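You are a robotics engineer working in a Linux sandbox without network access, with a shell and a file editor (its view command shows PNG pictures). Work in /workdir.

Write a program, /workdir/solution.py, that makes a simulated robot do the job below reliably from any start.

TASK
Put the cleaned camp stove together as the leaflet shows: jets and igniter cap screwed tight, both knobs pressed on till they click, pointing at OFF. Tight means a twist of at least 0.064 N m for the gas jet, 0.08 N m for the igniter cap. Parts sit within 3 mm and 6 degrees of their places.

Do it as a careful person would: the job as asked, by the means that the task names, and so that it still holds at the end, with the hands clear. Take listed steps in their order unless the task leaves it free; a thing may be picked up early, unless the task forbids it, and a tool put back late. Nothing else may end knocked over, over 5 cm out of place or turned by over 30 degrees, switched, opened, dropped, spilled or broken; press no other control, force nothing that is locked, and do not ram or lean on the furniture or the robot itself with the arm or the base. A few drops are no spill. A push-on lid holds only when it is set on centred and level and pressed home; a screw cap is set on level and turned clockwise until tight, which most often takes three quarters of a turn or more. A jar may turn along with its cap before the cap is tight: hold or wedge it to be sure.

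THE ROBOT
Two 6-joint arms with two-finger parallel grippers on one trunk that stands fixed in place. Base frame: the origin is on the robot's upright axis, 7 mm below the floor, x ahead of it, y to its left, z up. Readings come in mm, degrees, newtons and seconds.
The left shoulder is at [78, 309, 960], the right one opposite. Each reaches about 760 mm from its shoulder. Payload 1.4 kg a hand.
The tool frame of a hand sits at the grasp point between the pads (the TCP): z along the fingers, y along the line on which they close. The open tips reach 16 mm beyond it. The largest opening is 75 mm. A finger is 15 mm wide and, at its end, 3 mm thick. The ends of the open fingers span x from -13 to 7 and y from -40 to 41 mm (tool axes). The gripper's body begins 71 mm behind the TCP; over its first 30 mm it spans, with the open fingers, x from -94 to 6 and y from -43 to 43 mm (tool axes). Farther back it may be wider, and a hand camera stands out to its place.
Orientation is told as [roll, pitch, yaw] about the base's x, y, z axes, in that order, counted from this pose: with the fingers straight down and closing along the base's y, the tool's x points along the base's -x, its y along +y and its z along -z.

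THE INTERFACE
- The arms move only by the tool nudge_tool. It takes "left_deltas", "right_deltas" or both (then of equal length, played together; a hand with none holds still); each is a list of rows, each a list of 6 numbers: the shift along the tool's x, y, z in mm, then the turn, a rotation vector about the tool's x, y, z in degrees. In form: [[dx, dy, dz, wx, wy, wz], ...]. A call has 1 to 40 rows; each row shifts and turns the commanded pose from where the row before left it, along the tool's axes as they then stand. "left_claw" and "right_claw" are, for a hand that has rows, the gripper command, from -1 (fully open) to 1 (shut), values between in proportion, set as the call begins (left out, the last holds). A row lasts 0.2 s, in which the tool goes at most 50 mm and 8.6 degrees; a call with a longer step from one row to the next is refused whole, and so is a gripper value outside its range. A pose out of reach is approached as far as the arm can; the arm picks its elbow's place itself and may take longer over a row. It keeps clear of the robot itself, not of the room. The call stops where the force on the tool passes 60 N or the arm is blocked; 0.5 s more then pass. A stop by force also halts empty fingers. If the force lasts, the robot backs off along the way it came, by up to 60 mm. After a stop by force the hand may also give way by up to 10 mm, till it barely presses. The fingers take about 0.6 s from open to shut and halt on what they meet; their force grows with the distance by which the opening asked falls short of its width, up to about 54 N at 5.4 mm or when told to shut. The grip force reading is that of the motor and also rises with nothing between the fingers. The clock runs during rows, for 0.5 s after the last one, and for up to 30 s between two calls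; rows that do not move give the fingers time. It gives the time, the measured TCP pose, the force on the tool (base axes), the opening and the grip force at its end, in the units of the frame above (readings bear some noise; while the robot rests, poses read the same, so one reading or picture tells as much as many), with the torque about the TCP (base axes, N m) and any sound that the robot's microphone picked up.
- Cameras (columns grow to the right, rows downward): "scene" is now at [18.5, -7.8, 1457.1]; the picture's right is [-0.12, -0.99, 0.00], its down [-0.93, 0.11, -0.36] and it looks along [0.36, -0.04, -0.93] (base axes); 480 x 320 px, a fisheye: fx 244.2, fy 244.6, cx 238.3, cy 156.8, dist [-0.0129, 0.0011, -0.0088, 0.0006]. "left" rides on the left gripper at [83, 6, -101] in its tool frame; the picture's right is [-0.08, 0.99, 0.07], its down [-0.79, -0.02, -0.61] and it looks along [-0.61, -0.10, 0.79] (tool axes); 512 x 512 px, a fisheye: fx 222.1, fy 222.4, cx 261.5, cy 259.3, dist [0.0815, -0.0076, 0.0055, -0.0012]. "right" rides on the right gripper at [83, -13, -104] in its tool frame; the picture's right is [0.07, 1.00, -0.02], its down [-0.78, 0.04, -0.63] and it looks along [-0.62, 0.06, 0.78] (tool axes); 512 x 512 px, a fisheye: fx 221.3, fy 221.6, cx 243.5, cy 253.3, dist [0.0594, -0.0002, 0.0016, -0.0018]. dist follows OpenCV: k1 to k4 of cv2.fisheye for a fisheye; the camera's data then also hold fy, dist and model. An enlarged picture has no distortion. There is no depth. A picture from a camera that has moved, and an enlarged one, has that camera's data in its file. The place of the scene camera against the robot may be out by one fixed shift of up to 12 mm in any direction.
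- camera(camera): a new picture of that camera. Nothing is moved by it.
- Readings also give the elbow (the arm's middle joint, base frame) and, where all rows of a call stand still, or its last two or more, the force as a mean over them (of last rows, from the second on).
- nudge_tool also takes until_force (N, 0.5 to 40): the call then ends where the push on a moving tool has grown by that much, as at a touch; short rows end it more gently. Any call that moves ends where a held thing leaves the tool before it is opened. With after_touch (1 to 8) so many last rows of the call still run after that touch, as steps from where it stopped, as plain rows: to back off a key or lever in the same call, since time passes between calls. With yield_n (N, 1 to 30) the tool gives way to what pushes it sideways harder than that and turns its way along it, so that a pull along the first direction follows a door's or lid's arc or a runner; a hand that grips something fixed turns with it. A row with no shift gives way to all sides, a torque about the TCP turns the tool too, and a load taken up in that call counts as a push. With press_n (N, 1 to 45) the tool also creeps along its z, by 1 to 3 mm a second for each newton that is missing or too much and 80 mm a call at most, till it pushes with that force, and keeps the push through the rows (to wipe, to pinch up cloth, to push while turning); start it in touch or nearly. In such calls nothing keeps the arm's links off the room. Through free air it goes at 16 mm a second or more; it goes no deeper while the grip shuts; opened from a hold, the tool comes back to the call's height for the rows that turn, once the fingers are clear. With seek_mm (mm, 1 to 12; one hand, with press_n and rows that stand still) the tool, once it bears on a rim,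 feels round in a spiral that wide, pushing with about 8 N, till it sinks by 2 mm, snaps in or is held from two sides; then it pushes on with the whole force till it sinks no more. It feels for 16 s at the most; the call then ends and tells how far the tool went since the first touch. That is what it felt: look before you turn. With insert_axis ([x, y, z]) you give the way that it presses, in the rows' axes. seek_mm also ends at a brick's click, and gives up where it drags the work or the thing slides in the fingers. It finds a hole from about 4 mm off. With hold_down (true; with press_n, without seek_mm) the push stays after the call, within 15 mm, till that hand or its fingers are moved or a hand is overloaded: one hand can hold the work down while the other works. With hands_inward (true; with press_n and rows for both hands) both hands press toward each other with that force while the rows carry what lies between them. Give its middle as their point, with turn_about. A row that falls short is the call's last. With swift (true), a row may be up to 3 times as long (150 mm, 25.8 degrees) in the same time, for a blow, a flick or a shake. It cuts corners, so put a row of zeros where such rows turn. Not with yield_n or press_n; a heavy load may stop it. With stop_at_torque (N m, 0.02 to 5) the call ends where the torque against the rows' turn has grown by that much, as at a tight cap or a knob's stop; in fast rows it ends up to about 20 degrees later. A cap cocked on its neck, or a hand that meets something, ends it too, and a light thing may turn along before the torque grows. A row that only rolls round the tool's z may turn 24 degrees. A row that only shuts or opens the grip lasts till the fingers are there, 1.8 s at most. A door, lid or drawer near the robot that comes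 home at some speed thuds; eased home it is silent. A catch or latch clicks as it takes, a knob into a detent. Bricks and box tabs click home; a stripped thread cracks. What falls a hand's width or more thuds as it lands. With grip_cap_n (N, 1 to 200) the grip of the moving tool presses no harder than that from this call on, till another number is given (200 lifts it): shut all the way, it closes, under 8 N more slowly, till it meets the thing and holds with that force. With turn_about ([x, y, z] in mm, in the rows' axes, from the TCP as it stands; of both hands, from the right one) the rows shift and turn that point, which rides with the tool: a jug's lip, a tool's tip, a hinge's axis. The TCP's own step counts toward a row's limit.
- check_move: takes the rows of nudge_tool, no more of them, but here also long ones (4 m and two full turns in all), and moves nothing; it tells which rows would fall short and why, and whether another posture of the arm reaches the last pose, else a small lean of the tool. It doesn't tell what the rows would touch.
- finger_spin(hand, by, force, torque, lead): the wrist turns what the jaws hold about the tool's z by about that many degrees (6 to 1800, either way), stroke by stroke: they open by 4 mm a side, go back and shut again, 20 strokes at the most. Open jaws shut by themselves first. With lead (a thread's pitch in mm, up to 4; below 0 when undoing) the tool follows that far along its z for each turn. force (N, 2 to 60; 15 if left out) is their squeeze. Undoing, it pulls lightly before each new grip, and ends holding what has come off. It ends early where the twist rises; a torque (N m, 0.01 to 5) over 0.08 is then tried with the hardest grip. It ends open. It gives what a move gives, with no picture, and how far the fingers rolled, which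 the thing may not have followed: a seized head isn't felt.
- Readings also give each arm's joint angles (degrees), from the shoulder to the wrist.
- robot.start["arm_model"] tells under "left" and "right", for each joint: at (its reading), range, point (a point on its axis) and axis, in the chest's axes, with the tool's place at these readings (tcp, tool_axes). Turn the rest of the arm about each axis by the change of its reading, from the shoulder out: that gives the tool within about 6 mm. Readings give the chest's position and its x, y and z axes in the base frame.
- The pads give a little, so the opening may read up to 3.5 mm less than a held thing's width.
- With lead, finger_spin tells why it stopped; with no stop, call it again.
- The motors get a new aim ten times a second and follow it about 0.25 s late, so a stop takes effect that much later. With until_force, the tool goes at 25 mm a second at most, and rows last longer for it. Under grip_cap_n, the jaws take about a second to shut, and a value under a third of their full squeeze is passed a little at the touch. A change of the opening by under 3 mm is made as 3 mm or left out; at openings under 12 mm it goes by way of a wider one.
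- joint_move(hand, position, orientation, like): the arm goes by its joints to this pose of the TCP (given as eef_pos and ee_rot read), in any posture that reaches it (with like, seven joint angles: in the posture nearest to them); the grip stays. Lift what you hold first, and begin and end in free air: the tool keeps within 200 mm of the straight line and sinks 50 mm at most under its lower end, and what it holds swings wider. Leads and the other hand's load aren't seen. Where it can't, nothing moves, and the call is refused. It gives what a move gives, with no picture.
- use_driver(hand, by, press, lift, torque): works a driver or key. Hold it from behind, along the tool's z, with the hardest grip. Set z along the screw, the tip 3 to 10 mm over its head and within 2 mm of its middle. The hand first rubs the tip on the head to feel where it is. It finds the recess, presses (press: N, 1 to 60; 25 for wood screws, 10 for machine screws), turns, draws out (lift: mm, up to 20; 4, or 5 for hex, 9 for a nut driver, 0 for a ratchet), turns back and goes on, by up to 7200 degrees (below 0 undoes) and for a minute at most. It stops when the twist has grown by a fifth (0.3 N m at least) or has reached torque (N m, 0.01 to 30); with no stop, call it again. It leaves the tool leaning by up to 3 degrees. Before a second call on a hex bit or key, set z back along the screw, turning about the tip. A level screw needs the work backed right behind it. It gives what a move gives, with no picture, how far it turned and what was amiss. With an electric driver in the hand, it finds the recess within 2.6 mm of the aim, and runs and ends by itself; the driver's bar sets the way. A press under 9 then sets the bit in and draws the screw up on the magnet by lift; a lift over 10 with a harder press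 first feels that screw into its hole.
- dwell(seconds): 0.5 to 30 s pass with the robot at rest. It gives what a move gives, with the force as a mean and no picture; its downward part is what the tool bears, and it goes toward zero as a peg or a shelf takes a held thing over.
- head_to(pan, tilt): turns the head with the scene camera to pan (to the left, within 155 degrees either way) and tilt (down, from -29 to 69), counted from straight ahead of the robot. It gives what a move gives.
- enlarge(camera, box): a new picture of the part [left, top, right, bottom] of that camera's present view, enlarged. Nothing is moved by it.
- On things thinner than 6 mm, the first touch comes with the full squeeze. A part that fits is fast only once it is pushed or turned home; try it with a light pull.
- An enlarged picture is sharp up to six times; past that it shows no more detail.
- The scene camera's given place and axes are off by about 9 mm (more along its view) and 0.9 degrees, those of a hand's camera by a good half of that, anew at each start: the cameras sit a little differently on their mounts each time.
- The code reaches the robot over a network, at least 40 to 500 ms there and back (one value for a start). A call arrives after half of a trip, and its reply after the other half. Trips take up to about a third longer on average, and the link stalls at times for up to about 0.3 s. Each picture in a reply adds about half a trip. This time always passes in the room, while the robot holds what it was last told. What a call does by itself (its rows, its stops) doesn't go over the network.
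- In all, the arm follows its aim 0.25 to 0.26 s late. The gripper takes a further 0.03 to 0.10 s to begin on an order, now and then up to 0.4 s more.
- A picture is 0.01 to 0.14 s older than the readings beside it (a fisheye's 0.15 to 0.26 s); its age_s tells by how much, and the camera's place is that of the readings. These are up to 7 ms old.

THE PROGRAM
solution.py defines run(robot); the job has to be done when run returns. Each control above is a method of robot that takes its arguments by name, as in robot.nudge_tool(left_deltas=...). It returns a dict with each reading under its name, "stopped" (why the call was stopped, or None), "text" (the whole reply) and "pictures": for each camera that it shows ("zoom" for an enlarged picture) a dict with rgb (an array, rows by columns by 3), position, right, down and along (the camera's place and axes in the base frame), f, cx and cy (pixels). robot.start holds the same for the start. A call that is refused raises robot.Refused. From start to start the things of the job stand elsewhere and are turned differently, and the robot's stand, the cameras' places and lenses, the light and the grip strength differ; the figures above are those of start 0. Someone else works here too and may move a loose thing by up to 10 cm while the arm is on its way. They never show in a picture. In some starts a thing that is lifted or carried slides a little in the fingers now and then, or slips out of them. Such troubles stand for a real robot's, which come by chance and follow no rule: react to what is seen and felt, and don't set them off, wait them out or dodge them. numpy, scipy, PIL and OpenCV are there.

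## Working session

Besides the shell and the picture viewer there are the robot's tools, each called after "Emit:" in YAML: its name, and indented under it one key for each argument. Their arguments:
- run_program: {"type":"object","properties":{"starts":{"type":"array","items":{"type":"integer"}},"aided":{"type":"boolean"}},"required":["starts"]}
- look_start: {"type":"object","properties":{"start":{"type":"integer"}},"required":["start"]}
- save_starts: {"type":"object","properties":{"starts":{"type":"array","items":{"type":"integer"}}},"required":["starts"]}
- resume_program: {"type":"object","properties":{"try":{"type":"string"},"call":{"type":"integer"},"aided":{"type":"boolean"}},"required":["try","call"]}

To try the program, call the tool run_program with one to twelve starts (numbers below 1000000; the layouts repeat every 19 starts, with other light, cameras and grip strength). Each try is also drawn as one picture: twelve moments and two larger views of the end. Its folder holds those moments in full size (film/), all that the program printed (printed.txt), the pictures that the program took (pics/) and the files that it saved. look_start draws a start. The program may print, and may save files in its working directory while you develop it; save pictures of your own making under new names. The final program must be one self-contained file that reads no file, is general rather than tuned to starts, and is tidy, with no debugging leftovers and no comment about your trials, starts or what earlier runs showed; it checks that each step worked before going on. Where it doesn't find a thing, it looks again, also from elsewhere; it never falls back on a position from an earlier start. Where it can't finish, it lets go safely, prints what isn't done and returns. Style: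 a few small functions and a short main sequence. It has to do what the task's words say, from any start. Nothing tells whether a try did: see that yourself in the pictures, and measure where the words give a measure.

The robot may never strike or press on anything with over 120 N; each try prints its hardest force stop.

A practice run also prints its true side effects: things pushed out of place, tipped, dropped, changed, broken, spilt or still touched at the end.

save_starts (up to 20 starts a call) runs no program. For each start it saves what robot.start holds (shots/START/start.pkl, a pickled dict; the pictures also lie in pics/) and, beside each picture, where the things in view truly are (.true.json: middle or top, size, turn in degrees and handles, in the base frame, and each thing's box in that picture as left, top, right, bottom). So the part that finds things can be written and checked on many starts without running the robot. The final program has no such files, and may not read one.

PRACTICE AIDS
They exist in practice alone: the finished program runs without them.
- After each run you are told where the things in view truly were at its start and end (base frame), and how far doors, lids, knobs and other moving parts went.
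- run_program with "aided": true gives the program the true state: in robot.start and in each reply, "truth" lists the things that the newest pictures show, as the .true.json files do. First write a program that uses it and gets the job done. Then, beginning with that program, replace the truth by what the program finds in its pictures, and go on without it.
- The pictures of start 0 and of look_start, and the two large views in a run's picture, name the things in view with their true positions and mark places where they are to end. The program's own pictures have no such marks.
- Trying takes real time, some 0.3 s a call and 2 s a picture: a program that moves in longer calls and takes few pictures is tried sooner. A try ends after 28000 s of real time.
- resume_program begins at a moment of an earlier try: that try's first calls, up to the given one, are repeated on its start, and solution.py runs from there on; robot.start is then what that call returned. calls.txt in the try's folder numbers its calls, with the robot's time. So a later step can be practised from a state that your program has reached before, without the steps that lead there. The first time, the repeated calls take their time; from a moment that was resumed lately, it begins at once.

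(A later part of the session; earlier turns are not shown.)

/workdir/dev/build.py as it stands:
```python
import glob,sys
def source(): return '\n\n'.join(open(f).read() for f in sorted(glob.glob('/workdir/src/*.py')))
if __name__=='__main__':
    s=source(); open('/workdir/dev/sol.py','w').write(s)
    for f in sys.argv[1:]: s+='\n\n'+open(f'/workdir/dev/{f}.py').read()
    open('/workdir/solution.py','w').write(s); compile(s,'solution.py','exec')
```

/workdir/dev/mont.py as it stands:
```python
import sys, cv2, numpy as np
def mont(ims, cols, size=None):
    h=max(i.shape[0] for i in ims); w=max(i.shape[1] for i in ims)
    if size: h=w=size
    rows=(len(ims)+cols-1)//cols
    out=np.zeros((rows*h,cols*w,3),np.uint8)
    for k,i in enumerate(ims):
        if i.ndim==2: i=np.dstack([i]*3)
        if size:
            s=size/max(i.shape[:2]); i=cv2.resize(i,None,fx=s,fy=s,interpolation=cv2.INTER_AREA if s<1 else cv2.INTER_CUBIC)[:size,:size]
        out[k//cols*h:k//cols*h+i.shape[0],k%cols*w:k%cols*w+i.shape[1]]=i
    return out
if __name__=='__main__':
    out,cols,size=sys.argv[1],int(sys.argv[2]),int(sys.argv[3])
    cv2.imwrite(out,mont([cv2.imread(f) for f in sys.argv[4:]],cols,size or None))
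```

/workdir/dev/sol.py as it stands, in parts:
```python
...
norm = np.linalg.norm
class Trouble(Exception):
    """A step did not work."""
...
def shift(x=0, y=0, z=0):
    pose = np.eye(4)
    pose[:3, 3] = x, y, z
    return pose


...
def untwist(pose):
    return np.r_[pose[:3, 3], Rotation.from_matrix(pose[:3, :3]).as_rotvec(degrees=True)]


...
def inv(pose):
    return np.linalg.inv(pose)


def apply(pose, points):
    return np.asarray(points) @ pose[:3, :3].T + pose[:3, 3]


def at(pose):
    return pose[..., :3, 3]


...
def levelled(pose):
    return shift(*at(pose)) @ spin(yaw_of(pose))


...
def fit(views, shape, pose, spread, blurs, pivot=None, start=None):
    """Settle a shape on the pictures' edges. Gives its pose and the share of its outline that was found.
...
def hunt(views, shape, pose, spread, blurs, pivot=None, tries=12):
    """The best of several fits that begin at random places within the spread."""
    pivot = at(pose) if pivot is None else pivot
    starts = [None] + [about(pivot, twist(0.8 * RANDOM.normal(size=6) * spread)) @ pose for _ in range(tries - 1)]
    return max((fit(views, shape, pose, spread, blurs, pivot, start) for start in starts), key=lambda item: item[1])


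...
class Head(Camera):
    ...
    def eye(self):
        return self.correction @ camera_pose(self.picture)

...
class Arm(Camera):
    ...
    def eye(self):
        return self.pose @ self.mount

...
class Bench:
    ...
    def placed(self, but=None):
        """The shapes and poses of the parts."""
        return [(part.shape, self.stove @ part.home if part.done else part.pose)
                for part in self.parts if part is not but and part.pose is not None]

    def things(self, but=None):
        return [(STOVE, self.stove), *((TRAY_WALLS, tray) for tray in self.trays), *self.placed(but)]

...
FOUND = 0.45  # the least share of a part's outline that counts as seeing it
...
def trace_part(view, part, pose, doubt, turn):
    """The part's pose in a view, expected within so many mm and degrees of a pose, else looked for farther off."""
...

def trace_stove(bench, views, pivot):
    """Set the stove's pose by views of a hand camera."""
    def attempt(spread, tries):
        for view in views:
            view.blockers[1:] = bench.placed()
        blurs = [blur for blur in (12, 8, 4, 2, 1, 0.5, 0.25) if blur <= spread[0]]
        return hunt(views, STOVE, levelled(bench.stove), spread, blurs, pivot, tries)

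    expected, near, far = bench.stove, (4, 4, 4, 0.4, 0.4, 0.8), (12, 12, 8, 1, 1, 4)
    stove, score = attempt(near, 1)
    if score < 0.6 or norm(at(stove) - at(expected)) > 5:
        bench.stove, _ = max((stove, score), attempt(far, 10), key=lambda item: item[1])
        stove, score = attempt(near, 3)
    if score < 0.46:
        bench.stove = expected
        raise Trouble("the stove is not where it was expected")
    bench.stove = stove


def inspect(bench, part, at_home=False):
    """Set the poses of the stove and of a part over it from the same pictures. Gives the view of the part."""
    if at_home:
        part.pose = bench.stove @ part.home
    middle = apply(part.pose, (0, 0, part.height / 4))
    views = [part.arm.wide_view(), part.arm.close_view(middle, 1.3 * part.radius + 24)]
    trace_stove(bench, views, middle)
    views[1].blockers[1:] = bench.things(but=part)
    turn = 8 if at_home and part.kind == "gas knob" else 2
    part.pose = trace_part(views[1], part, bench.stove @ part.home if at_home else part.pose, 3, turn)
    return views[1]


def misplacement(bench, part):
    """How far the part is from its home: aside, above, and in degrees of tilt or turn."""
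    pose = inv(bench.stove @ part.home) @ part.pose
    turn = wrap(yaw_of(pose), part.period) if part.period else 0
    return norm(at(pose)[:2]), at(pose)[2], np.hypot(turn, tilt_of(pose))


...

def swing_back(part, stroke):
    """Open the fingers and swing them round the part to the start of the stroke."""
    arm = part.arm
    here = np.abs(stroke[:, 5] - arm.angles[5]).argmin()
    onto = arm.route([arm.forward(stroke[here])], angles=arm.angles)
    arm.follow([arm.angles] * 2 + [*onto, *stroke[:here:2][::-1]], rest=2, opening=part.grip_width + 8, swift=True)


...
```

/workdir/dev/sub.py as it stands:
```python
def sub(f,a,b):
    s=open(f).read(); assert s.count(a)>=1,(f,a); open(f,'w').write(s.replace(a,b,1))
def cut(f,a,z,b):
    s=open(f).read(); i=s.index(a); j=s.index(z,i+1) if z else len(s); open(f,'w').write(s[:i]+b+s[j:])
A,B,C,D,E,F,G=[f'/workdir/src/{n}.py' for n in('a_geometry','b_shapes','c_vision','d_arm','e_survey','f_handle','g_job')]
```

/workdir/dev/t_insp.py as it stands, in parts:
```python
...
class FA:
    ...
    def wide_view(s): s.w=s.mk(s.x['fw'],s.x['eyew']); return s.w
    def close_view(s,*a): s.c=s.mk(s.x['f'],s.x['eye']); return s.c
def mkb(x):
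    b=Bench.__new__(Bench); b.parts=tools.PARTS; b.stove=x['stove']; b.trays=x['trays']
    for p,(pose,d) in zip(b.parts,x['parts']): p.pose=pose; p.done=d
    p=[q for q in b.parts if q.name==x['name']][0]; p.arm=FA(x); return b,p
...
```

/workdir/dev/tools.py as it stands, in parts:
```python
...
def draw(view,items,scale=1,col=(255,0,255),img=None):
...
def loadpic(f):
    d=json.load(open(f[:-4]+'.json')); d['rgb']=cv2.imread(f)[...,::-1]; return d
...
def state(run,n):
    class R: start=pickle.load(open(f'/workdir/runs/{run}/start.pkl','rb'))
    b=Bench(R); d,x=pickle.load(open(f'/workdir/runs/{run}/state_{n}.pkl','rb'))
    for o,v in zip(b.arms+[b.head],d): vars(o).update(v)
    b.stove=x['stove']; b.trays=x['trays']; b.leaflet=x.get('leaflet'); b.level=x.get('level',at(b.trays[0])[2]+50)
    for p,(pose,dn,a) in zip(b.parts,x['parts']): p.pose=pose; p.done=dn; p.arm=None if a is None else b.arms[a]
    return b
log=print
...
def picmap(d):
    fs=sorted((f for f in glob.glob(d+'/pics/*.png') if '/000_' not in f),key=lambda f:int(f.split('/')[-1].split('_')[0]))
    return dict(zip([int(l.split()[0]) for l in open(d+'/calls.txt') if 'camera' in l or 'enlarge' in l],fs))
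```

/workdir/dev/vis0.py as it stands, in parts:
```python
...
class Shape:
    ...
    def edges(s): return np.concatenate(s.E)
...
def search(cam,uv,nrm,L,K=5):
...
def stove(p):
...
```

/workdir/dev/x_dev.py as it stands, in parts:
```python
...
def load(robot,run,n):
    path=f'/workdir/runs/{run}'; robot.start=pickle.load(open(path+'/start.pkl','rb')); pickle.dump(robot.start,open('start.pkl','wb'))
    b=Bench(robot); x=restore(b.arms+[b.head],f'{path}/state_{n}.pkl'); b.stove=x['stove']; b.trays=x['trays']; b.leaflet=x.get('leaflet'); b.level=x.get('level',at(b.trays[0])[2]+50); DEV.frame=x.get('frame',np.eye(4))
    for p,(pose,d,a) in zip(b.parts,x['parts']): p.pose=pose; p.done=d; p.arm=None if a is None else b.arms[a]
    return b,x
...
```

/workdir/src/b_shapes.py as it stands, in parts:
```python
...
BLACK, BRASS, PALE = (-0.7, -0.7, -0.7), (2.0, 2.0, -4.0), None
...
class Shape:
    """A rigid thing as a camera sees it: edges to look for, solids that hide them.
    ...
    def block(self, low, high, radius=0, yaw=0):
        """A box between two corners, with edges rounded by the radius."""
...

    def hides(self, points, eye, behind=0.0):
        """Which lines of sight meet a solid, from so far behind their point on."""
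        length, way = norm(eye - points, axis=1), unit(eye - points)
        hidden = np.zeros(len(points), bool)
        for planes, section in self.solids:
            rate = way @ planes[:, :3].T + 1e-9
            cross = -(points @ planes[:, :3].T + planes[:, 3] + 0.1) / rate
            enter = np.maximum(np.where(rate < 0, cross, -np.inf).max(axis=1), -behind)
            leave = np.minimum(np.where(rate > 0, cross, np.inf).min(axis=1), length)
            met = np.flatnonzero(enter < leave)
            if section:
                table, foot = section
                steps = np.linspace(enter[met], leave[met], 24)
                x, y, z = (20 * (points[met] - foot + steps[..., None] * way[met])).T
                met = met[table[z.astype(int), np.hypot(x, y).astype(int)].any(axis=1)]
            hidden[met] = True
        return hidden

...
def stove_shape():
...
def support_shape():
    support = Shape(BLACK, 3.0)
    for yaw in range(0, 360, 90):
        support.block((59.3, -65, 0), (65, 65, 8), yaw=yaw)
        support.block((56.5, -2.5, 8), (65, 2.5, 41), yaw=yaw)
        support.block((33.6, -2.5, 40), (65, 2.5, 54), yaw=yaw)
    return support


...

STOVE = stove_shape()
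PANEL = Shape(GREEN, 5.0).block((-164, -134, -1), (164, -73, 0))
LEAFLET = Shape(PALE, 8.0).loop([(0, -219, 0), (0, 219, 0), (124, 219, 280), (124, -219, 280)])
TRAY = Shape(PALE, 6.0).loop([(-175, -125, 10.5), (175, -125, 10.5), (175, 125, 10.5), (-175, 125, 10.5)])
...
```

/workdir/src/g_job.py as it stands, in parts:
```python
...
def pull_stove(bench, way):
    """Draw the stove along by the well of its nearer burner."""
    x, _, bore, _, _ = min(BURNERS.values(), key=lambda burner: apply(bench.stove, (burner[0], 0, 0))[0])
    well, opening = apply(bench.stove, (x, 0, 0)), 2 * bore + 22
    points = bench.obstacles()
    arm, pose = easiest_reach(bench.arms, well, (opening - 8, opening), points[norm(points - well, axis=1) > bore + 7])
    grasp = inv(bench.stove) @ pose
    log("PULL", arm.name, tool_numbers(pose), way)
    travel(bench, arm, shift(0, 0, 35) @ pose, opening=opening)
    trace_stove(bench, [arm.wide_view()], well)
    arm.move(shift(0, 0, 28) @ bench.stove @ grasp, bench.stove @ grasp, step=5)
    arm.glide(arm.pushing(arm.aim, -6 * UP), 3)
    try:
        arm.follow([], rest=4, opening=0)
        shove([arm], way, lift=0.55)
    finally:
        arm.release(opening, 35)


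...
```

```bash
cd /workdir; dev/R 040_start15 540 562 | grep -v "stage"; sed -n 552,560p runs/040_start15/calls.txt | cut -c1-150; dev/R 031_start10 325 340 | grep -v "stage"; dev/R 033_start10 370 383 | grep -v stage; dev/R 040_start91 670 678; dev/R 040_start91 715 722;  dev/R 040_start91 800 815 | grep -v stage
```

```text
[540 t956] fit#311 trace_part 0.73 [-0.18 -1.3 0.01 0.06 -0.03 -0.02]
[540 t956] held 45.5 [0. 4.5 2. 0. 0.4] rose [-1.75 0.54 25.97]
[545 t967] PLAN small burner cap right 6.7 6.7 [408. 2. 823. 0. -35. 40.] HOME [617. -115. 854. -0. -35. 17.]
[549 t977] fit#312 trace_part 0.62 [-2.14 0.23 0.67 0.75 -0.58 -0.06]
[552 t981] fit#313 trace_part 0.51 [-1.17 -0.5 0.96 1.46 -1.27 -0.05]
[552 t981] fit#314 trace_part 0.56 [-0.31 0.06 -1.13 6.4 -6.87 0.07]
[552 t981] seen small burner cap [-2.7 3.4 2.5 0. 1.9] to go [-2.74 -2.86 2.94]
[554 t983] fit#315 trace_part 0.51 [0.48 -0.77 0.13 1.38 -1.24 -0.06]
[554 t983] fit#316 trace_part 0.56 [1.44 -0.11 -2.02 6.41 -6.79 0.04]
[554 t983] seen small burner cap [-2.2 2.7 2.6 0. 1.9] to go [-1.2 -1.08 1.66]
[557 t988] fit#317 trace_part 0.60 [0.29 0.88 -0.17 -1.25 0.91 -0.01]
[557 t988] held 45.7 [-2.1 3.2 4.7 0. 0.8] rose [-0.31 -0.98 23.2]
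[558 t989] TEXT nudge_tool stopped in row 2 (right hand): the held thing left the tool; the commanded pose is now the measured one
[559 t990] TROUBLE stopped in row 2 (right hand): the held thing left the tool; the commanded pose is now the measured one
552 980.8 s enlarge
553 983.4 s nudge_tool
554 983.5 s enlarge
555 986.0 s nudge_tool
556 987.5 s nudge_tool
557 987.6 s enlarge
558 989.2 s nudge_tool
559 989.9 s joint_move
560 990.9 s nudge_tool
[326 t537] fit#145 trace_part 0.73 [1.8 1.43 5.54 -0.37 -0.48 0.27]
[329 t541] fit#146 trace_part 0.71 [0.75 0.34 -0.2 -0.43 -0.35 0.01]
[329 t541] seen large pan support [3.5 0.5 2.4 0.2 0.6] to go [0.64 -1.95 -1.]
[332 t546] weight 2.3839580059909693 [-3.84 -1.2 -9.08]
[333 t547] weight 2.5641766164977073 [0.96 -1.34 1.16]
[334 t547] fit#147 trace_part 0.70 [0.87 1.03 0.8 -0.09 -0.16 -0.34]
[334 t547] held 5.6 [3.7 -0.3 4.5 -0.2 1.2] vs plan [-0.21 -1.36 -0.33 -0.76 0.4 -0.09]
[335 t552] TROUBLE the right hand is held up on its way
[336 t558] TEXT nudge_tool heard: thud, thud
[372 t573] fit#164 trace_part 0.73 [0.7 0.09 2.35 -0.58 -0.47 0.01]
[375 t577] fit#165 trace_part 0.70 [-0.26 -0.21 -0.16 -0.62 -0.32 -0.05]
[375 t577] seen large pan support [1.5 -2. -1.1 -0.1 0.7] to go [0.35 -3.04 0.92]
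[377 t579] fit#166 trace_part 0.71 [-0.13 -2.07 0.03 -0.64 -0.29 -0.14]
[377 t579] seen large pan support [1.4 -4.1 -1. -0.3 0.7] to go [-0.8 -1.23 1.18]
[379 t582] weight 2.4757108221025783 [-6.19 -1.29 -5.3]
[380 t582] fit#167 trace_part 0.70 [0.05 0.56 0.39 0.1 -0.07 -0.22]
[380 t582] held 5.6 [2.9 -2.5 2.3 -0.6 2.2] rose [5.91 1.18 35.53]
[381 t584] TEXT nudge_tool stopped in row 6 (right hand): the held thing left the tool; the commanded pose is now the measured one
[382 t585] TROUBLE stopped in row 6 (right hand): the held thing left the tool; the commanded pose is now the measured one
[674 t1282] twist [0.08 0.03 0.04 0.1 0.42] off [-2. -3. -3. -2. -1. 1.] 24.8
[677 t1285] fit#307 attempt 0.48 [-0.53 3.4 -0.11 0.06 0.15 -1.45]
[677 t1285] fit#308 attempt 0.51 [-1.31 0.77 3.99 -0.97 0.93 0.25]
[677 t1285] fit#309 attempt 0.37 [0.25 0.35 -2.2 -0.07 0.74 -0.31]
[677 t1285] TROUBLE the stove is not where it was expected
[718 t1363] twist [0.5 0.56] off [0. -3. -4.] 24.8
[721 t1365] fit#326 attempt 0.20 [1.57 0.75 1.88 -0.3 -0.15 0.09]
[721 t1365] fit#327 attempt 0.37 [-15.71 5.79 9.6 -0.9 -0.25 -7.55]
[721 t1365] fit#328 attempt 0.34 [1.73 1.49 -2.3 -0.28 0.05 0.55]
[721 t1365] TROUBLE the stove is not where it was expected
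[801 t1526] fit#358 attempt 0.64 [-0.35 -3.62 0.78 -0. -0.55 -0.41]
[801 t1526] fit#359 trace_part 0.72 [0.02 0.28 -0.15 0.15 -0.05 0.05]
[801 t1526] hover gap [3.9 -5.7 12.6 0. -1.8 0.7] true [3.7 -5.5 12. 1.] sc [0.64 0.72]
[804 t1530] fit#360 attempt 0.55 [-0.85 0.52 -2.45 0.23 -0.3 0.12]
[804 t1530] fit#361 attempt 0.55 [-0.76 0.39 -2.61 0.32 -0.33 0.14]
[804 t1530] fit#362 attempt 0.63 [-0.06 0.09 0.23 0.14 -0.33 0.01]
[804 t1530] fit#363 trace_part 0.74 [-0.08 0.01 0.54 -0.1 -0.1 0.57]
[804 t1530] lowered gap [-5.5 0.5 12.6 -0.1 1.5 0.2] true [-5.6 1.2 12. 0.] sc [0.63 0.74] F [-8.2 4.7 4.2] M [0.02 -0.02 -0.01] lag [0.36 1.1 2.32 1.87 0.36 -0.11] open 33.2 ff 52.5
[807 t1538] fit#364 attempt 0.65 [2.55 2.48 1.69 0.04 -0.43 0.08]
[807 t1538] fit#365 trace_part 0.72 [-0.22 0.22 -0.28 0.06 0.06 -0.09]
[807 t1538] hover gap [1.9 -0.5 19.7 0. -0.4 -0.2] true [1. -0. 19. 0.] sc [0.65 0.72]
[810 t1541] fit#366 attempt 0.59 [-2.12 -1.42 -1.69 0.19 -0.33 0.06]
[810 t1541] fit#367 attempt 0.49 [-2.67 -4.56 -1.72 0.11 -0.07 1.47]
[810 t1541] fit#368 attempt 0.61 [-0.03 -0. -0.03 0.18 -0.35 0.]
[810 t1541] fit#369 trace_part 0.71 [0.25 0.05 0.05 -0.05 -0.28 0.06]
[810 t1541] lowered gap [0.2 -0.5 1.7 0.3 0.5 0.3] true [0.1 -0.3 1. 0.] sc [0.61 0.71] F [-3.5 0.7 3.1] M [0.04 -0.05 -0.03] lag [0.27 1.36 1.6 2.36 0.63 -0.06] open 33.2 ff 52.3
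[814 t1551] fit#370 attempt 0.65 [3.22 -0.42 2.37 -0.06 -0.4 -0.09]
[814 t1551] fit#371 trace_part 0.65 [-0.27 0.46 1.87 -0.29 -0.31 15.1]
[814 t1551] RESTS small gas knob gap [0.4 -0.4 1.9 0.1 0.4 15.1] true [0.1 -0.3 1. 16.] sc [0.65 0.65]
[814 t1551] TROUBLE the small gas knob sits badly
```

```bash
cd /workdir; for a in "039_start29 327" "038_start40 456" "038_start41 394" "038_start47 236" "038_start56 224" "036_start20 512" "031_start2 434"; do set -- $a; echo "== $a"; dev/R $1 $(($2-12)) $(($2+14)) | grep -v "fit#\|STATE" | grep -v "again\|stove \[" | tail -9; dev/R $1 $(($2)) $(($2+30)) | grep "again" | awk '{print $4,$5,$6,$7}' | tr '\n' ';'; echo; done
```

```text
== 039_start29 327
[318 t637] LEFT large flame ring gap [-0.9 0.1 -0.9 -0. 0.1 -0.] true [-1.3 -0.1 -0.7 93.] sc [0.63 0.66]
[318 t637] PLAN small flame ring left 3.4 3.4 [440. 341. 795. 0. -25. 7.] HOME [468. -37. 857. 0. -25. 2.]
[320 t645] stage [-0. -0. -0.] [2.4 0.3 0.32]
[321 t648] stage [-0. -0. -0.] [0.02 1.44 -1.28]
[325 t652] seen small flame ring [-0.4 4.2 3.6 0. 0.6] to go [0.1 1.28 -1.16]
[327 t657] TEXT nudge_tool stopped in row 6 (left hand): the held thing left the tool; the commanded pose is now the measured one
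[328 t658] TROUBLE stopped in row 6 (left hand): the held thing left the tool; the commanded pose is now the measured one
igniter cap 0.7 [2.1;small pan support 0.74;large pan support 0.73;small flame ring 0.63;large burner cap 0.77;small burner cap 0.72;small gas knob 0.73;large gas knob 0.74;
== 038_start40 456
[446 t982] LEFT small burner cap gap [0.9 0.2 0.3 -0.3 1.2 0.] true [-0.1 -0.4 -0.7 -40.] sc [0.58 0.58]
[446 t982] PLAN large burner cap right 0.9 0.9 [465. -384. 795. 0. -5. -9.] HOME [467. -116. 871. -0. -5. 33.]
[447 t989] stage [0. 0. 0.] [1.23 1.12 4.1]
[448 t993] stage [-0. 0. -0.] [-1.03 2.48 -0.63]
[452 t998] seen large burner cap [-0.4 -0.2 -2.4 0. 0.3] to go [0.06 2.47 0.15]
[455 t1002] held 57.0 [-0.4 -1.3 -0.7 0. 0.6] rose [-2.34 -1.26 25.64]
[456 t1006] TEXT nudge_tool stopped in row 4 (right hand): the held thing left the tool; the commanded pose is now the measured one
[457 t1007] TROUBLE stopped in row 4 (right hand): the held thing left the tool; the commanded pose is now the measured one
igniter cap 0.69 [-0.8;small pan support 0.73;large pan support 0.73;large burner cap 0.75;small gas knob 0.75;large gas knob 0.69;
== 038_start41 394
[382 t641] stage [-0. -0. -0.] [-0.22 2.61 -1.]
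[386 t645] seen small pan support [-0.4 2.2 0.4 0.7 0.5] to go [-0.36 2.45 -1.5]
[388 t647] seen small pan support [-0.4 2.8 0.7 0.7 0.5] to go [-1.07 2.29 -1.01]
[390 t649] seen small pan support [-0.7 2.7 0.7 0.7 0.5] to go [-0.83 1.58 -0.14]
[392 t652] weight 2.775218460648954 [-2.3 2.63 -2.99]
[393 t652] held 5.9 [1. -0. 3.6 -0. 1.3] rose [2.14 -2.83 32.88]
[394 t654] TEXT nudge_tool stopped in row 4 (left hand): the held thing left the tool; the commanded pose is now the measured one
[395 t655] TROUBLE stopped in row 4 (left hand): the held thing left the tool; the commanded pose is now the measured one
igniter cap 0.66 [-0.1;small pan support 0.44;large pan support 0.73;small gas knob 0.67;large gas knob 0.7;
== 038_start47 236
[224 t518] PLAN small burner head left 12.7 12.7 [453. 295. 789. 0. -40. -10.] HOME [598. 36. 835. 0. -40. 19.]
[225 t520] stage [0. 0. 0.] [1.96 3.97 -6.9]
[226 t524] stage [-0. -0. -0.] [-0.13 5.89 -7.14]
[230 t529] seen small burner head [0. 1.2 0.6 1. 1.] to go [0.43 4.26 -6.59]
[232 t533] seen small burner head [-0.2 2.6 0.8 1.5 0.9] to go [0.1 3.45 -2.46]
[234 t536] seen small burner head [0.3 2.9 0.7 1.6 0.9] to go [-0.84 1.02 -1.88]
[236 t541] TEXT nudge_tool stopped in row 6 (left hand): the held thing left the tool; the commanded pose is now the measured one
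[237 t542] TROUBLE stopped in row 6 (left hand): the held thing left the tool; the commanded pose is now the measured one
igniter cap 0.71 [-2.2;small pan support 0.71;large pan support 0.76;large flame ring 0.7;small flame ring 0.62;large burner cap 0.72;small burner cap 0.76;small gas knob 0.73;large gas knob 0.71;large burner head 0.66;small burner head 0.68;
== 038_start56 224
[215 t380] LEFT small gas jet gap [0.3 0.3 -0.1 0.3 -0.1 0.3] true [0.6 0.6 -0.2 107.] sc [0.64 0.71]
[215 t380] PLAN large burner head right 3.8 3.8 [525. -362. 797. 0. -25. 54.] HOME [580. -121. 845. -0. -25. -28.]
[217 t388] stage [-0. 0. -0.] [1.03 -2.37 1.3]
[218 t391] stage [-0. 0. -0.] [-1.35 -1.9 0.02]
[222 t395] seen large burner head [4.4 -5.1 -2.5 -0.6 0.7] to go [-0.1 1.23 -1.15]
[224 t399] TEXT nudge_tool stopped in row 6 (right hand): the held thing left the tool; the commanded pose is now the measured one
[225 t400] TROUBLE stopped in row 6 (right hand): the held thing left the tool; the commanded pose is now the measured one
igniter cap 0.69 [-1.6;small pan support 0.75;large pan support 0.74;large flame ring 0.72;small flame ring 0.67;large burner cap 0.77;small burner cap 0.74;small gas knob 0.73;large gas knob 0.76;large burner head 0.66;small burner head 0.64;
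== 036_start20 512
[500 t1000] PLAN igniter cap right 1.2 1.2 [409. -123. 839. 0. 0. -7.] HOME [409. -123. 839. 0. 0. 13.]
[501 t1011] stage [0. 0. 0.] [0.73 -1.87 1.03]
[502 t1015] stage [-0. -0. -0.] [-1.87 -3.89 -1.06]
[506 t1019] seen igniter cap [-2.3 3. 0.5 0. 0.1] to go [-2.73 -3.31 -1.07]
[508 t1022] seen igniter cap [-1.5 1.2 0.6 0. 0.1] to go [-2. -2.72 -1.59]
[510 t1024] seen igniter cap [-1.4 1. 0.5 0. 0.1] to go [0.4 -0.87 1.33]
[512 t1029] TEXT nudge_tool stopped in row 5 (right hand): the held thing left the tool; the commanded pose is now the measured one
[513 t1030] TROUBLE stopped in row 5 (right hand): the held thing left the tool; the commanded pose is now the measured one
igniter cap 0.76 [-0.5;small gas knob 0.73;large gas knob 0.74;
== 031_start2 434
[426 t845] seen small flame ring [-0.7 5. -0.7 0. 0.6] to go [-2.86 3.73 1.07]
[428 t848] seen small flame ring [-0.6 4.7 -0.7 0. 0.4] to go [0.72 0.91 4.3]
[430 t850] seen small flame ring [-0.6 4.9 -0.8 0. 0.4] to go [0.54 -0.25 0.65]
[433 t854] held 44.6 [-0.1 3.8 0.1 0. 1.6] vs plan [0.07 -0.01 0.92 0.41 0.04 -0.43]
[434 t857] TEXT nudge_tool stopped in row 4 (left hand): the held thing left the tool; the commanded pose is now the measured one
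[435 t858] TROUBLE stopped in row 4 (left hand): the held thing left the tool; the commanded pose is now the measured one
igniter cap 0.65 [-1.2;small pan support 0.71;large pan support 0.71;large flame ring 0.67;small flame ring 0.7;large burner cap 0.74;small burner cap 0.72;small gas knob 0.75;large gas knob 0.68;
```

```bash
cd /workdir; for d in runs/039_* runs/040_*; do echo -n "$(basename $d) "; awk '/PLAN igniter/{f=1} /LEFT igniter/{f=0} f&&/twist/{print}' $d/log.txt | sed 's/.*twist \(\[[^]]*\]\).*/\1/; s/  */ /g; s/0\././g' | tr '\n' ' '; echo; done
```

```text
039_start15 [.05 .05 .04 .07 .05 .05] [.01 .17 .23] [.22 .24] 
039_start21 [ .04 -. .01 .06 .07 .09] [.12 .6 ] [.52 .51] 
039_start29 [.07 .05 .03 .08 .02 .04] [.16 .74] [.61 .19] 
039_start42 [.06 .04 .05 .05 .05] [.09 .12] [.34 .26] [.4 .2] [.4 .27] 
039_start47 [.04 .07 .02 .03 .06 .03] [.11 .12] [.45 .3 ] [.5 .27] 
039_start48 [ .05 .05 -. .07 .05 .06] [.12 .41] [.43 .53] 
039_start55 [ .01 -. .04 .04 .03 .02] [.08 .17] [.32 .22] 
039_start59 
039_start61 [.01 .03 .02 .03 .08 .02] [.16 .51] [.62 .62] 
039_start72 [.08 .07 .06 .07 .05 .05] [.12 .32] [.36 .34] 
039_start76 
039_start9 [-.06 .02 .07 -.03 .05 . ] [.07 .05 .04 .06 .09] [-.01 .02 .01 .06 .04 .02 .14] [.27 .28] 
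040_start15 [.08 .04 .02 . .06 .03] [.17 .31] [.3 .27] 
040_start58 [.02 .07 .07 .08 . .02] [.11 .38] [.47 .34] 
040_start59 [ .01 .05 -. .06 .06 .08] [.18 .52] [.74 .49] 
040_start60 [.05 . .02 .05 .07 .06] [.23 .41] [.36 .38] 
040_start62 [ .06 -.01 .01 .02 .02 -.01] [.1 .72] [.59 .74] 
040_start76 [.04 .03 .01 .03 .02 .07] [.12 .64] [.67 .71] 
040_start78 
040_start80 [.09 .08 .02 .02 .03] [.04 .1 .54] [.81 .65] 
040_start85 [-.01 .03 .05 .07 .06 . ] [.01 .04 .05 .19] [.2 .36] 
040_start86 [ .06 -. .04 .04 .05 .05] [.11 .39] [.34 .44] 
040_start91 [.04 .02 .03 .08 .08 .06] [.09 .04 .07 .1 .13] [.08 .03 .04 .1 .42] [.01 .04 . .07 .08 .04] [.5 .56] [.02 .03 .02 .04 .03 .08] [.64 .63] [.62 .71] 
040_start95 [.01 .07 .05 .04 .03 .05] [.16 .31] [.24 .36] 
```

```bash
cd /workdir/dev; cat > t_sup.py <<'EOF'
from t_insp import *
X,R=pickle.load(open('/tmp/base.pkl','rb'))
S=[]
for x,r in zip(X,R):
    if 'support' in x['name'] and x['stage']=='LEFT':
        b,p=mkb(x); b.stove,p.pose=r[1]; v=p.arm.close_view(); v.blockers[1:]=b.things(but=p); S.append((v,p.pose,b.stove@p.home,x['t']))
def sup(q):
    i,o,h,pi,w,ti,z0,z1,po=q
    s=Shape(BLACK,3.)
    for yaw in range(0,360,90):
        s.block((i,-o,0),(o,o,h),yaw=yaw); s.block((pi,-w,h),(po,w,z0+1),yaw=yaw); s.block((ti,-w,z0),(po,w,z1),yaw=yaw)
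    return s
def ev(q):
    k=sup(q); r=[]
    for v,T,H,t in S:
        Q,s=fit([v],k,T,(3,3,3,1,1,2),(.5,.25),apply(T,(0,0,27))); r.append(np.r_[at(inv(H)@Q)-t[:3],s])
    r=np.array(r); return np.array([np.sqrt((r[:,:2]**2).sum(1).mean()),r[:,2].mean(),100*r[:,3].mean()])
if __name__=='__main__':
    q=np.array(eval(sys.argv[1]),float); print(ev(q),np.mean([s[3][2] for s in S]))
    Q=[q+s*np.eye(len(q))[i] for i in range(len(q)) for s in (-.3,.3)]
    R=Pool(2).map(ev,Q)
    for i,n in enumerate('i o h pi w ti z0 z1 po'.split()): print(n,R[2*i],R[2*i+1])
EOF
time OMP_NUM_THREADS=1 python3 t_sup.py 59.3,65,8,56.5,2.5,33.6,40,54,65
```

```text
[ 0.99 -0.69 65.18] 0.0
i [ 0.94 -0.55 63.99] [ 1.09 -0.85 65.6 ]
o [ 0.92 -0.44 65.  ] [ 1.24 -0.93 64.77]
h [ 1.02 -0.48 64.45] [ 0.97 -0.85 65.59]
pi [ 1.   -0.68 65.34] [ 1.   -0.71 65.04]
w [ 1.01 -0.69 63.04] [ 1.01 -0.69 66.3 ]
ti [ 0.99 -0.68 65.29] [ 0.99 -0.69 65.02]
z0 [ 0.99 -0.66 65.61] [ 0.99 -0.69 64.63]
z1 [ 0.98 -0.57 65.3 ] [ 1.01 -0.78 64.75]
po [ 0.95 -0.61 65.15] [ 1.04 -0.75 64.94]
real	0m17.529s
user	0m31.481s
sys	0m0.182s
```

```bash
cd /workdir/dev; export OMP_NUM_THREADS=1; python3 t_sup.py 59.3,64.7,8.1,56.2,2.8,33.2,39.6,53.7,64.7; python3 t_sup.py 59.0,64.5,8.0,56.0,2.8,33.0,39.5,53.5,64.5
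```

```text
[ 0.92 -0.25 67.36] 0.0
i [ 0.98 -0.03 66.83] [ 0.9  -0.43 67.11]
o [ 1.06 -0.01 67.05] [ 0.93 -0.49 67.21]
h [ 0.91 -0.08 67.38] [ 0.93 -0.4  67.18]
pi [ 0.93 -0.25 67.45] [ 0.91 -0.27 67.28]
w [ 0.93 -0.26 66.45] [ 0.91 -0.25 66.89]
ti [ 0.92 -0.24 67.32] [ 0.92 -0.26 67.26]
z0 [ 0.92 -0.21 67.54] [ 0.93 -0.29 67.01]
z1 [ 0.93 -0.13 67.51] [ 0.92 -0.37 67.03]
po [ 0.94 -0.18 67.41] [ 0.91 -0.31 66.95]
[ 1.14  0.35 67.37] 0.0
i [ 1.27  0.58 66.06] [ 1.03  0.11 67.79]
o [ 1.45  0.57 67.32] [ 0.96  0.1  67.  ]
h [ 1.15  0.51 67.49] [ 1.2   0.2  66.91]
pi [ 1.15  0.35 67.43] [ 1.14  0.34 67.31]
w [ 1.17  0.35 66.45] [ 1.12  0.35 66.91]
ti [ 1.15  0.37 67.24] [ 1.14  0.34 67.3 ]
z0 [ 1.14  0.39 67.56] [ 1.15  0.32 67.  ]
z1 [ 1.16  0.46 67.53] [ 1.13  0.25 66.9 ]
po [ 1.19  0.41 67.38] [ 1.11  0.31 67.07]
```

```bash
cd /workdir; cat > /tmp/e.py <<'EOF'
from sub import *
sub(B,'''        support.block((59.3, -65, 0), (65, 65, 8), yaw=yaw)
        support.block((56.5, -2.5, 8), (65, 2.5, 41), yaw=yaw)
        support.block((33.6, -2.5, 40), (65, 2.5, 54), yaw=yaw)
''','''        support.block((59.35, -64.65, 0), (64.65, 64.65, 7.9), yaw=yaw)
        support.block((56, -2.85, 7.9), (64.5, 2.85, 40.4), yaw=yaw)
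        support.block((33, -2.85, 39.4), (64.5, 2.85, 53.4), yaw=yaw)
''')
EOF
PYTHONPATH=dev python3 /tmp/e.py; cd dev;  cat > t_sv4.py <<'EOF'
from t_insp import *
X,R=pickle.load(open('/tmp/base.pkl','rb'))
I=[i for i,x in enumerate(X) if 'knob' in x['name'] and x['stage']!='hover' and apply(inv(x['stove']),at(x['eye']))[1]<-150 and abs(R[i][0][2])<5 and R[i][0][6]<.61]
E0=STOVE.edges.copy()
def f(a):
    i,seed,var=a; x=X[i]; b,p=mkb(x); S,p.pose=R[i][1]; e=R[i][0]; tools.RANDOM=rg=np.random.default_rng(i*10+seed)
    STOVE.edges=E0
    if 'A' in var: STOVE.edges=E0[E0[:,2]>-38]
    b.stove=S@shift(e[0],e[1]+.8,0)@shift(*rg.normal(size=3)*2); vs=[p.arm.wide_view(),p.arm.close_view()]
    def attempt(spread,tries,top):
        for v in vs: v.blockers[1:]=b.placed()
        return hunt(vs,STOVE,levelled(b.stove),spread,[k for k in(12,8,4,2,1,.5,.25) if k<=top],at(p.pose),tries)
    near=(4,4,4,.4,.4,.8)
    Q,s=attempt(near,1,4); out=[np.r_[untwist(inv(Q@p.home)@p.pose)[:3]-x['t'][:3],s]]; b.stove=Q
    for sp,tr,top in((near,3,4),(near,4,2),((3,3,2,.4,.4,.5),6,1)):
        Q,s=attempt(sp,tr,top); out+=[np.r_[untwist(inv(Q@p.home)@p.pose)[:3]-x['t'][:3],s]]
    return out
print(len(I))
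for var in sys.argv[1:]:
  for E in np.array(Pool(2).map(f,[(i,s,var) for i in I for s in range(2)])).swapaxes(0,1):
    a=norm(E[:,:2],axis=1)
    print(var,np.mean(E,axis=0).round(3),E.std(axis=0),np.percentile(a,[50,90,97,100]),(a>2.3).sum(),E[:,3].min().round(2),flush=True)
EOF
time OMP_NUM_THREADS=1 python3 t_sv4.py - A
```

```text
34
- [-0.44 -0.43  0.94  0.56] [0.95 1.36 0.65 0.04] [1.34 2.45 4.25 5.25] 9 0.47
- [-0.32 -0.42  0.96  0.58] [0.82 1.28 0.6  0.03] [1.18 2.15 3.75 4.52] 6 0.48
- [-0.31 -0.5   0.99  0.58] [0.81 1.14 0.54 0.03] [1.17 2.1  3.72 4.54] 5 0.5
- [-0.32 -0.64  1.02  0.59] [0.82 1.06 0.56 0.03] [1.25 2.15 2.38 4.48] 5 0.5
A [-0.32 -0.61  0.95  0.56] [0.9  0.79 0.59 0.05] [1.11 2.11 2.7  2.98] 7 0.45
A [-0.17 -0.61  0.98  0.59] [0.85 0.71 0.56 0.04] [1.07 1.96 2.39 2.53] 4 0.51
A [-0.17 -0.62  0.98  0.6 ] [0.86 0.71 0.56 0.04] [1.07 1.93 2.5  2.6 ] 4 0.51
A [-0.19 -0.62  0.98  0.6 ] [0.86 0.7  0.55 0.04] [1.07 1.93 2.39 2.6 ] 4 0.51
real	3m8.926s
user	5m57.677s
sys	0m0.408s
```

```bash
cd /workdir; cat > /tmp/e.py <<'EOF'
from sub import *
cut(F,'def trace_stove','def inspect','''def trace_stove(bench, views, pivot):
    """Set the stove's pose by views of a hand camera, searching more widely the worse it fits."""
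    def attempt(pose, doubt, tilt, turn, tries):
        bench.stove = levelled(pose)
        for view in views:
            view.blockers[1:] = bench.placed()
        blurs = [blur for blur in (12, 8, 4, 2, 1, 0.5, 0.25) if blur <= doubt]
        return hunt(views, STOVE_TOP, bench.stove, (doubt, doubt, min(doubt, 8), tilt, tilt, turn), blurs, pivot, tries)

    expected = bench.stove
    stove, score = attempt(expected, 4, 0.4, 0.8, tries=1)
    found = score > 0.6 and norm(at(stove) - at(expected)) < 5
    for turn, tries in ((4, 10), (15, 30)):
        if not found:
            stove, _ = max((stove, score), attempt(expected, 12, 1, turn, tries), key=lambda item: item[1])
            stove, score = attempt(stove, 3.5, 0.4, 0.8, tries=4)
            found = score > 0.47
    bench.stove = stove if found else expected
    if not found:
        raise Trouble("the stove is not where it was expected")


''')
sub(B,'''    def hides(self''','''    def ignore_below(self, height):
        self.edges = self.edges[self.edges[:, 2] > height]
        return self

    def hides(self''')
sub(B,'''STOVE = stove_shape()
''','''STOVE = stove_shape()
STOVE_TOP = stove_shape().ignore_below(-38)  # from close by, the shadow under the stove passes for its lower edge
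''')
EOF
PYTHONPATH=dev python3 /tmp/e.py; cd dev; cat > t_sv5.py <<'EOF'
import tools,re
from tools import *
for run,n in[('040_start91',677),('040_start91',721),('040_start15',210)]:
    d='/workdir/runs/'+run; pm=picmap(d)
    for l in open(d+'/log.txt'):
        if int(l[1:].split()[0])>n-1: break
        m=re.search(r'STATE (\d+)',l)
        if m: sn=int(m[1])
        m=re.search(r'PLAN (.*) (left|right) .*HOME',l)
        if m: name,an=m[1],m[2]
    b=state(run,sn); p=[q for q in b.parts if q.name==name][0]; arm=b.arms[an=='right']; arm.reply=dict(arm.reply); arm.reply[an+'_opening']=p.grip_width+8
    S=b.stove
    for k in range(3):
        vs=[arm.view(loadpic(pm[k])) for k in(n-1,n)]; b.stove=S; p.pose=S@p.home; h=tools.hunt; SC=[]
        def hh(*a,**k):
            r=h(*a,**k); SC.append(round(r[1],2)); return r
        tools.hunt=hh; t=time.time()
        try: trace_stove(b,vs,at(p.pose))
        except Trouble as e: print(e)
        tools.hunt=h; print(run,n,name,np.array(SC),untwist(inv(S@p.home)@b.stove@p.home),round(time.time()-t))
    cv2.imwrite(f'/tmp/s{n}.png',np.hstack([cv2.resize(draw(v,[(STOVE,b.stove)]),(512,512)) for v in vs]))
cv2.imwrite('/tmp/m.png',np.vstack([cv2.imread(f'/tmp/s{n}.png') for n in(677,721,210)]))
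EOF
OMP_NUM_THREADS=1 python3 t_sv5.py
```

```text
040_start91 677 igniter cap [0.54 0.52 0.7 ] [-3.18 -2.25  0.9  -0.4  -0.13 -1.64] 3
040_start91 677 igniter cap [0.54 0.56 0.55] [-3.59 -5.71 -0.82 -0.2  -1.09  0.35] 3
040_start91 677 igniter cap [0.54 0.53 0.7 ] [-3.18 -2.24  0.91 -0.4  -0.13 -1.64] 3
the stove is not where it was expected
040_start91 721 igniter cap [0.22 0.36 0.42 0.35 0.37] [-0.  0.  0.  0.  0. -0.] 12
the stove is not where it was expected
040_start91 721 igniter cap [0.22 0.35 0.4  0.34 0.37] [-0.  0.  0.  0.  0. -0.] 12
the stove is not where it was expected
040_start91 721 igniter cap [0.22 0.35 0.34 0.29 0.41] [-0.  0.  0.  0.  0. -0.] 12
040_start15 210 small gas jet [0.47 0.48 0.47] [ 1.15  0.49 -2.1  -0.29 -0.31 -0.01] 3
040_start15 210 small gas jet [0.47 0.48 0.47] [ 1.16  0.49 -2.11 -0.29 -0.31 -0.01] 3
040_start15 210 small gas jet [0.47 0.48 0.47] [ 1.15  0.49 -2.11 -0.29 -0.31 -0.01] 3
```

View /tmp/m.png

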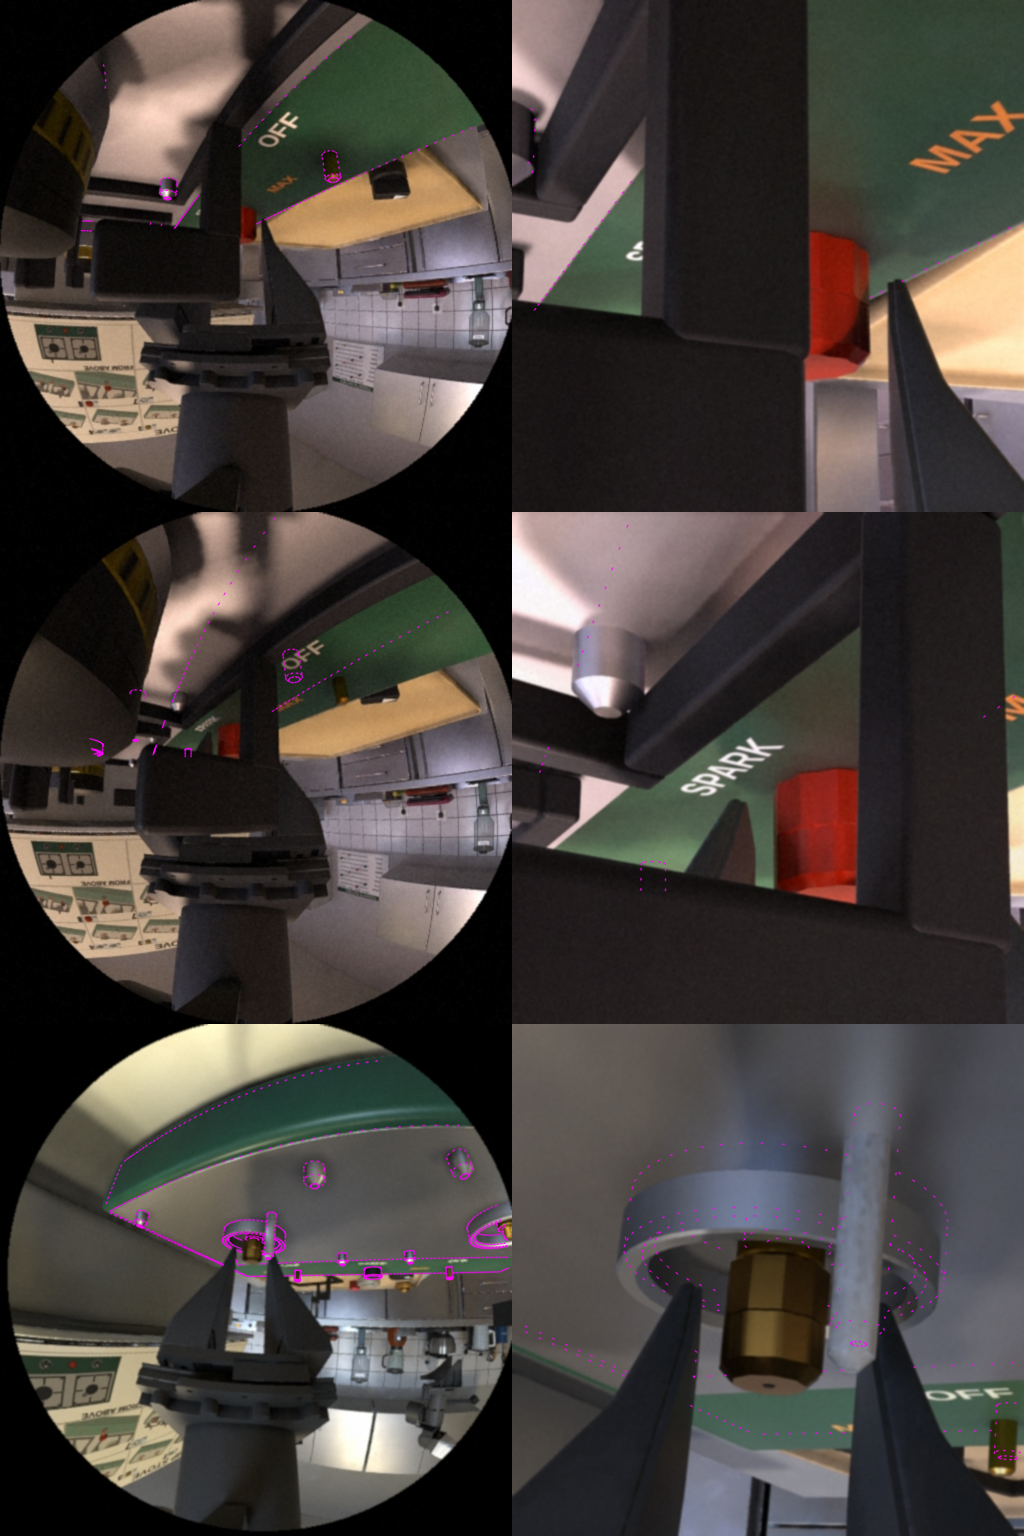

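```bash
cd /workdir; cat > /tmp/e.py <<'EOF'
from sub import *
cut(F,'def trace_stove','def misplacement','''def sight_stove(bench, arm, point, radius):
    """Set the stove's pose by a wide view of the hand camera and a close view of a point. Gives the close view."""
    def attempt(pose, doubt, tilt, turn, tries):
        bench.stove = levelled(pose)
        for view in views:
            view.blockers[1:] = bench.placed()
        spread, blurs = (doubt, doubt, min(doubt, 8), tilt, tilt, turn), np.array([12, 8, 4, 2, 1, 0.5, 0.25])
        return hunt(views, STOVE_TOP, bench.stove, spread, blurs[blurs <= doubt], point, tries)

    expected = bench.stove
    for widest_turn, enough in ((4, 0.5), (10, FOUND)):
        views = [arm.wide_view(), arm.close_view(point, radius)]
        stove, score = attempt(expected, 4, 0.4, 0.8, tries=1)
        if score < 0.6 or norm(at(stove) - at(expected)) > 5:
            far, far_score = attempt(expected, 12, 1, widest_turn, tries=3 * widest_turn)
            stove, score = attempt(far if far_score > score else stove, 3.5, 0.4, 0.8, tries=5)
        if score > enough:
            bench.stove = stove
            return views[1]
    bench.stove = expected
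    raise Trouble("the stove is not where it was expected")


def inspect(bench, part, at_home=False):
    """Set the poses of the stove and of a part over it from the same pictures. Gives the view of the part."""
    if at_home:
        part.pose = bench.stove @ part.home
    view = sight_stove(bench, part.arm, apply(part.pose, (0, 0, part.height / 4)), 1.3 * part.radius + 24)
    view.blockers[1:] = bench.things(but=part)
    turn = 8 if at_home and part.kind == "gas knob" else 2
    part.pose = trace_part(view, part, bench.stove @ part.home if at_home else part.pose, 3, turn)
    return view


''')
sub(G,'trace_stove(bench, [arm.wide_view()], well)','sight_stove(bench, arm, well, 60)')
sub(F,'''        swing_back(part, stroke)
        inspect(''','''        swing_back(part, stroke[2:])
        inspect(''')
EOF
PYTHONPATH=dev python3 /tmp/e.py; grep -h "snap at" runs/03[689]*/log.txt runs/040*/log.txt | awk '{print $5}' | sort -n | uniq -c; dev/R 040_start95 738 756 | grep -v fit#; grep "PLAN.*knob" runs/040_start95/log.txt; dev/R 040_start95 756 1000 | grep "press\|snap\|LEFT\|RESTS\|TROUBLE\|held"
```

```text
      6 12
     12 18
     11 24
      6 30
     29 36
     11 42
[738 t1290] lowered gap [-1.1 -0.8 1.5 0.7 0. -0.9] true [-0.6 0.1 1. -1.] sc [0.63 0.69] F [-0.1 -0.5 1.2] M [0.06 -0.01 -0.02] lag [-0.01 0.99 2.07 1.31 0.75 -0.24] open 32.0 ff 54.2
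[742 t1296] RESTS large gas knob gap [-0.7 0.1 2.5 0. -0.3 -3.] true [-0.6 0.1 1. -3.] sc [0.61 0.67]
[744 t1302] on top [-4.58 -1.61 -0.67]
[745 t1304] on top [-0.56 0.35 4.43]
[746 t1306] on top [-2.85 -0.66 -0.38]
[747 t1308] on top [-0.24 -0.03 -0.37]
[748 t1310] press 12 [-2.46 -0.61 -4.53] [0.9 0.8 13.7]
[749 t1311] press 18 [-3.85 -1.93 -6.83] [-2.1 -1.3 19.1]
[750 t1313] press 24 [-6.14 -1.76 -10.92] [1.2 0.5 23.1]
[751 t1315] TEXT nudge_tool stopped in row 4 (right hand): the arm was blocked (hand on something outside); the commanded pose is now the measured one
[754 t1319] TROUBLE stopped in row 4 (right hand): the arm was blocked (hand on something outside); the commanded pose is now the measured one
[690 t1203] PLAN large gas knob right inf 10.0 [ 433. -276.  789.    0.    0.  -34.] STOPOVER [ 465. -386.  789.    0.    0.   90.]
[706 t1242] PLAN large gas knob right 6.7 6.7 [ 460. -380.  790.    0.  -40.  -50.] HOME [ 640. -117.  837.   -0.  -40.   54.]
[768 t1328] PLAN large gas knob right 9.7 9.7 [ 641. -120.  835.    0.  -40.   55.] HOME [ 640. -119.  835.    0.  -40.   53.]
[807 t1405] PLAN small gas knob right 7.8 7.8 [465. 125. 790.   0. -30.  39.] HOME [ 487. -157.  838.   -0.  -30.   94.]
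[902 t1593] PLAN small gas knob right 2.2 2.2 [ 469. -387.  789.    0.    0.  -56.] HOME [ 486. -152.  834.    0.    0.  -57.]
[777 t1360] held 32.3 [1.3 2.9 4.4 0.7 0.4] rose [-2.97 -0.71 24.15]
[794 t1384] RESTS large gas knob gap [-0.7 0.3 2.2 0.2 -0.4 0.2] true [-0.6 0.1 1. -0.] sc [0.61 0.67]
[799 t1395] press 12 [-2.17 -0.48 -5.49] [-3.6 -1.2 12.6]
[800 t1397] press 18 [-4.15 -1.2 -9.39] [-0.9 -1. 19.4]
[801 t1398] press 24 [-5.65 -1.43 -12.89] [1.5 -0.4 24.1]
[802 t1400] press 30 [-6.94 -2.06 -18.87] [-0.8 -0.2 29.1]
[803 t1401] TEXT nudge_tool heard: snap
[803 t1401] press 36 [-5.93 -3.16 -20.66] [-7.9 -2.9 35.]
[803 t1401] snap at 36 F [-7.9 -2.9 35.] M [0.08 -0.18 0.01] lag [0.13 13.52 6.75 11.53 0.38 -0.27] open 0.0 ff 38.0
[807 t1405] LEFT large gas knob gap [-0.1 0.1 0.7 0.2 -0.5 0.5] true [-0.6 0.1 0. 1.] sc [0.64 0.65]
[822 t1434] held 32.0 [1.2 1.5 6.3 -0.4 0.2] rose [-2.39 -4.98 23.59]
[884 t1572] TROUBLE the small gas knob does not drop into its place
[913 t1615] held 32.3 [-0.2 -1.1 2.8 0.7 0.7] rose [-2.78 -2.15 28.63]
[924 t1630] RESTS small gas knob gap [-0.2 -0.1 1.9 0.6 0. -0.] true [-0.8 0.1 1. -0.] sc [0.68 0.7]
[929 t1642] press 12 [0.02 -0.4 -2.45] [-0.2 -0.6 13.2]
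[930 t1644] press 18 [0.12 -1.01 -3.64] [1. -0.1 18.8]
[931 t1645] press 24 [-1.59 -0.93 -5.14] [-1. -0.7 24.4]
[932 t1647] press 30 [-3.86 -2.07 -10.92] [0.8 -1. 28.9]
[933 t1648] TEXT nudge_tool heard: snap
[933 t1648] press 36 [-3.67 -1.47 -12.32] [1.4 -0.3 35.]
[933 t1648] snap at 36 F [1.4 -0.3 35.] M [-0.03 -0.01 0.] lag [0.37 10.87 5.27 0.06 -0.19 0.62] open 0.0 ff 37.2
[937 t1652] LEFT small gas knob gap [0.2 0.1 0.5 0.3 0.1 0.] true [-0.8 0.1 0. -0.] sc [0.69 0.72]
```

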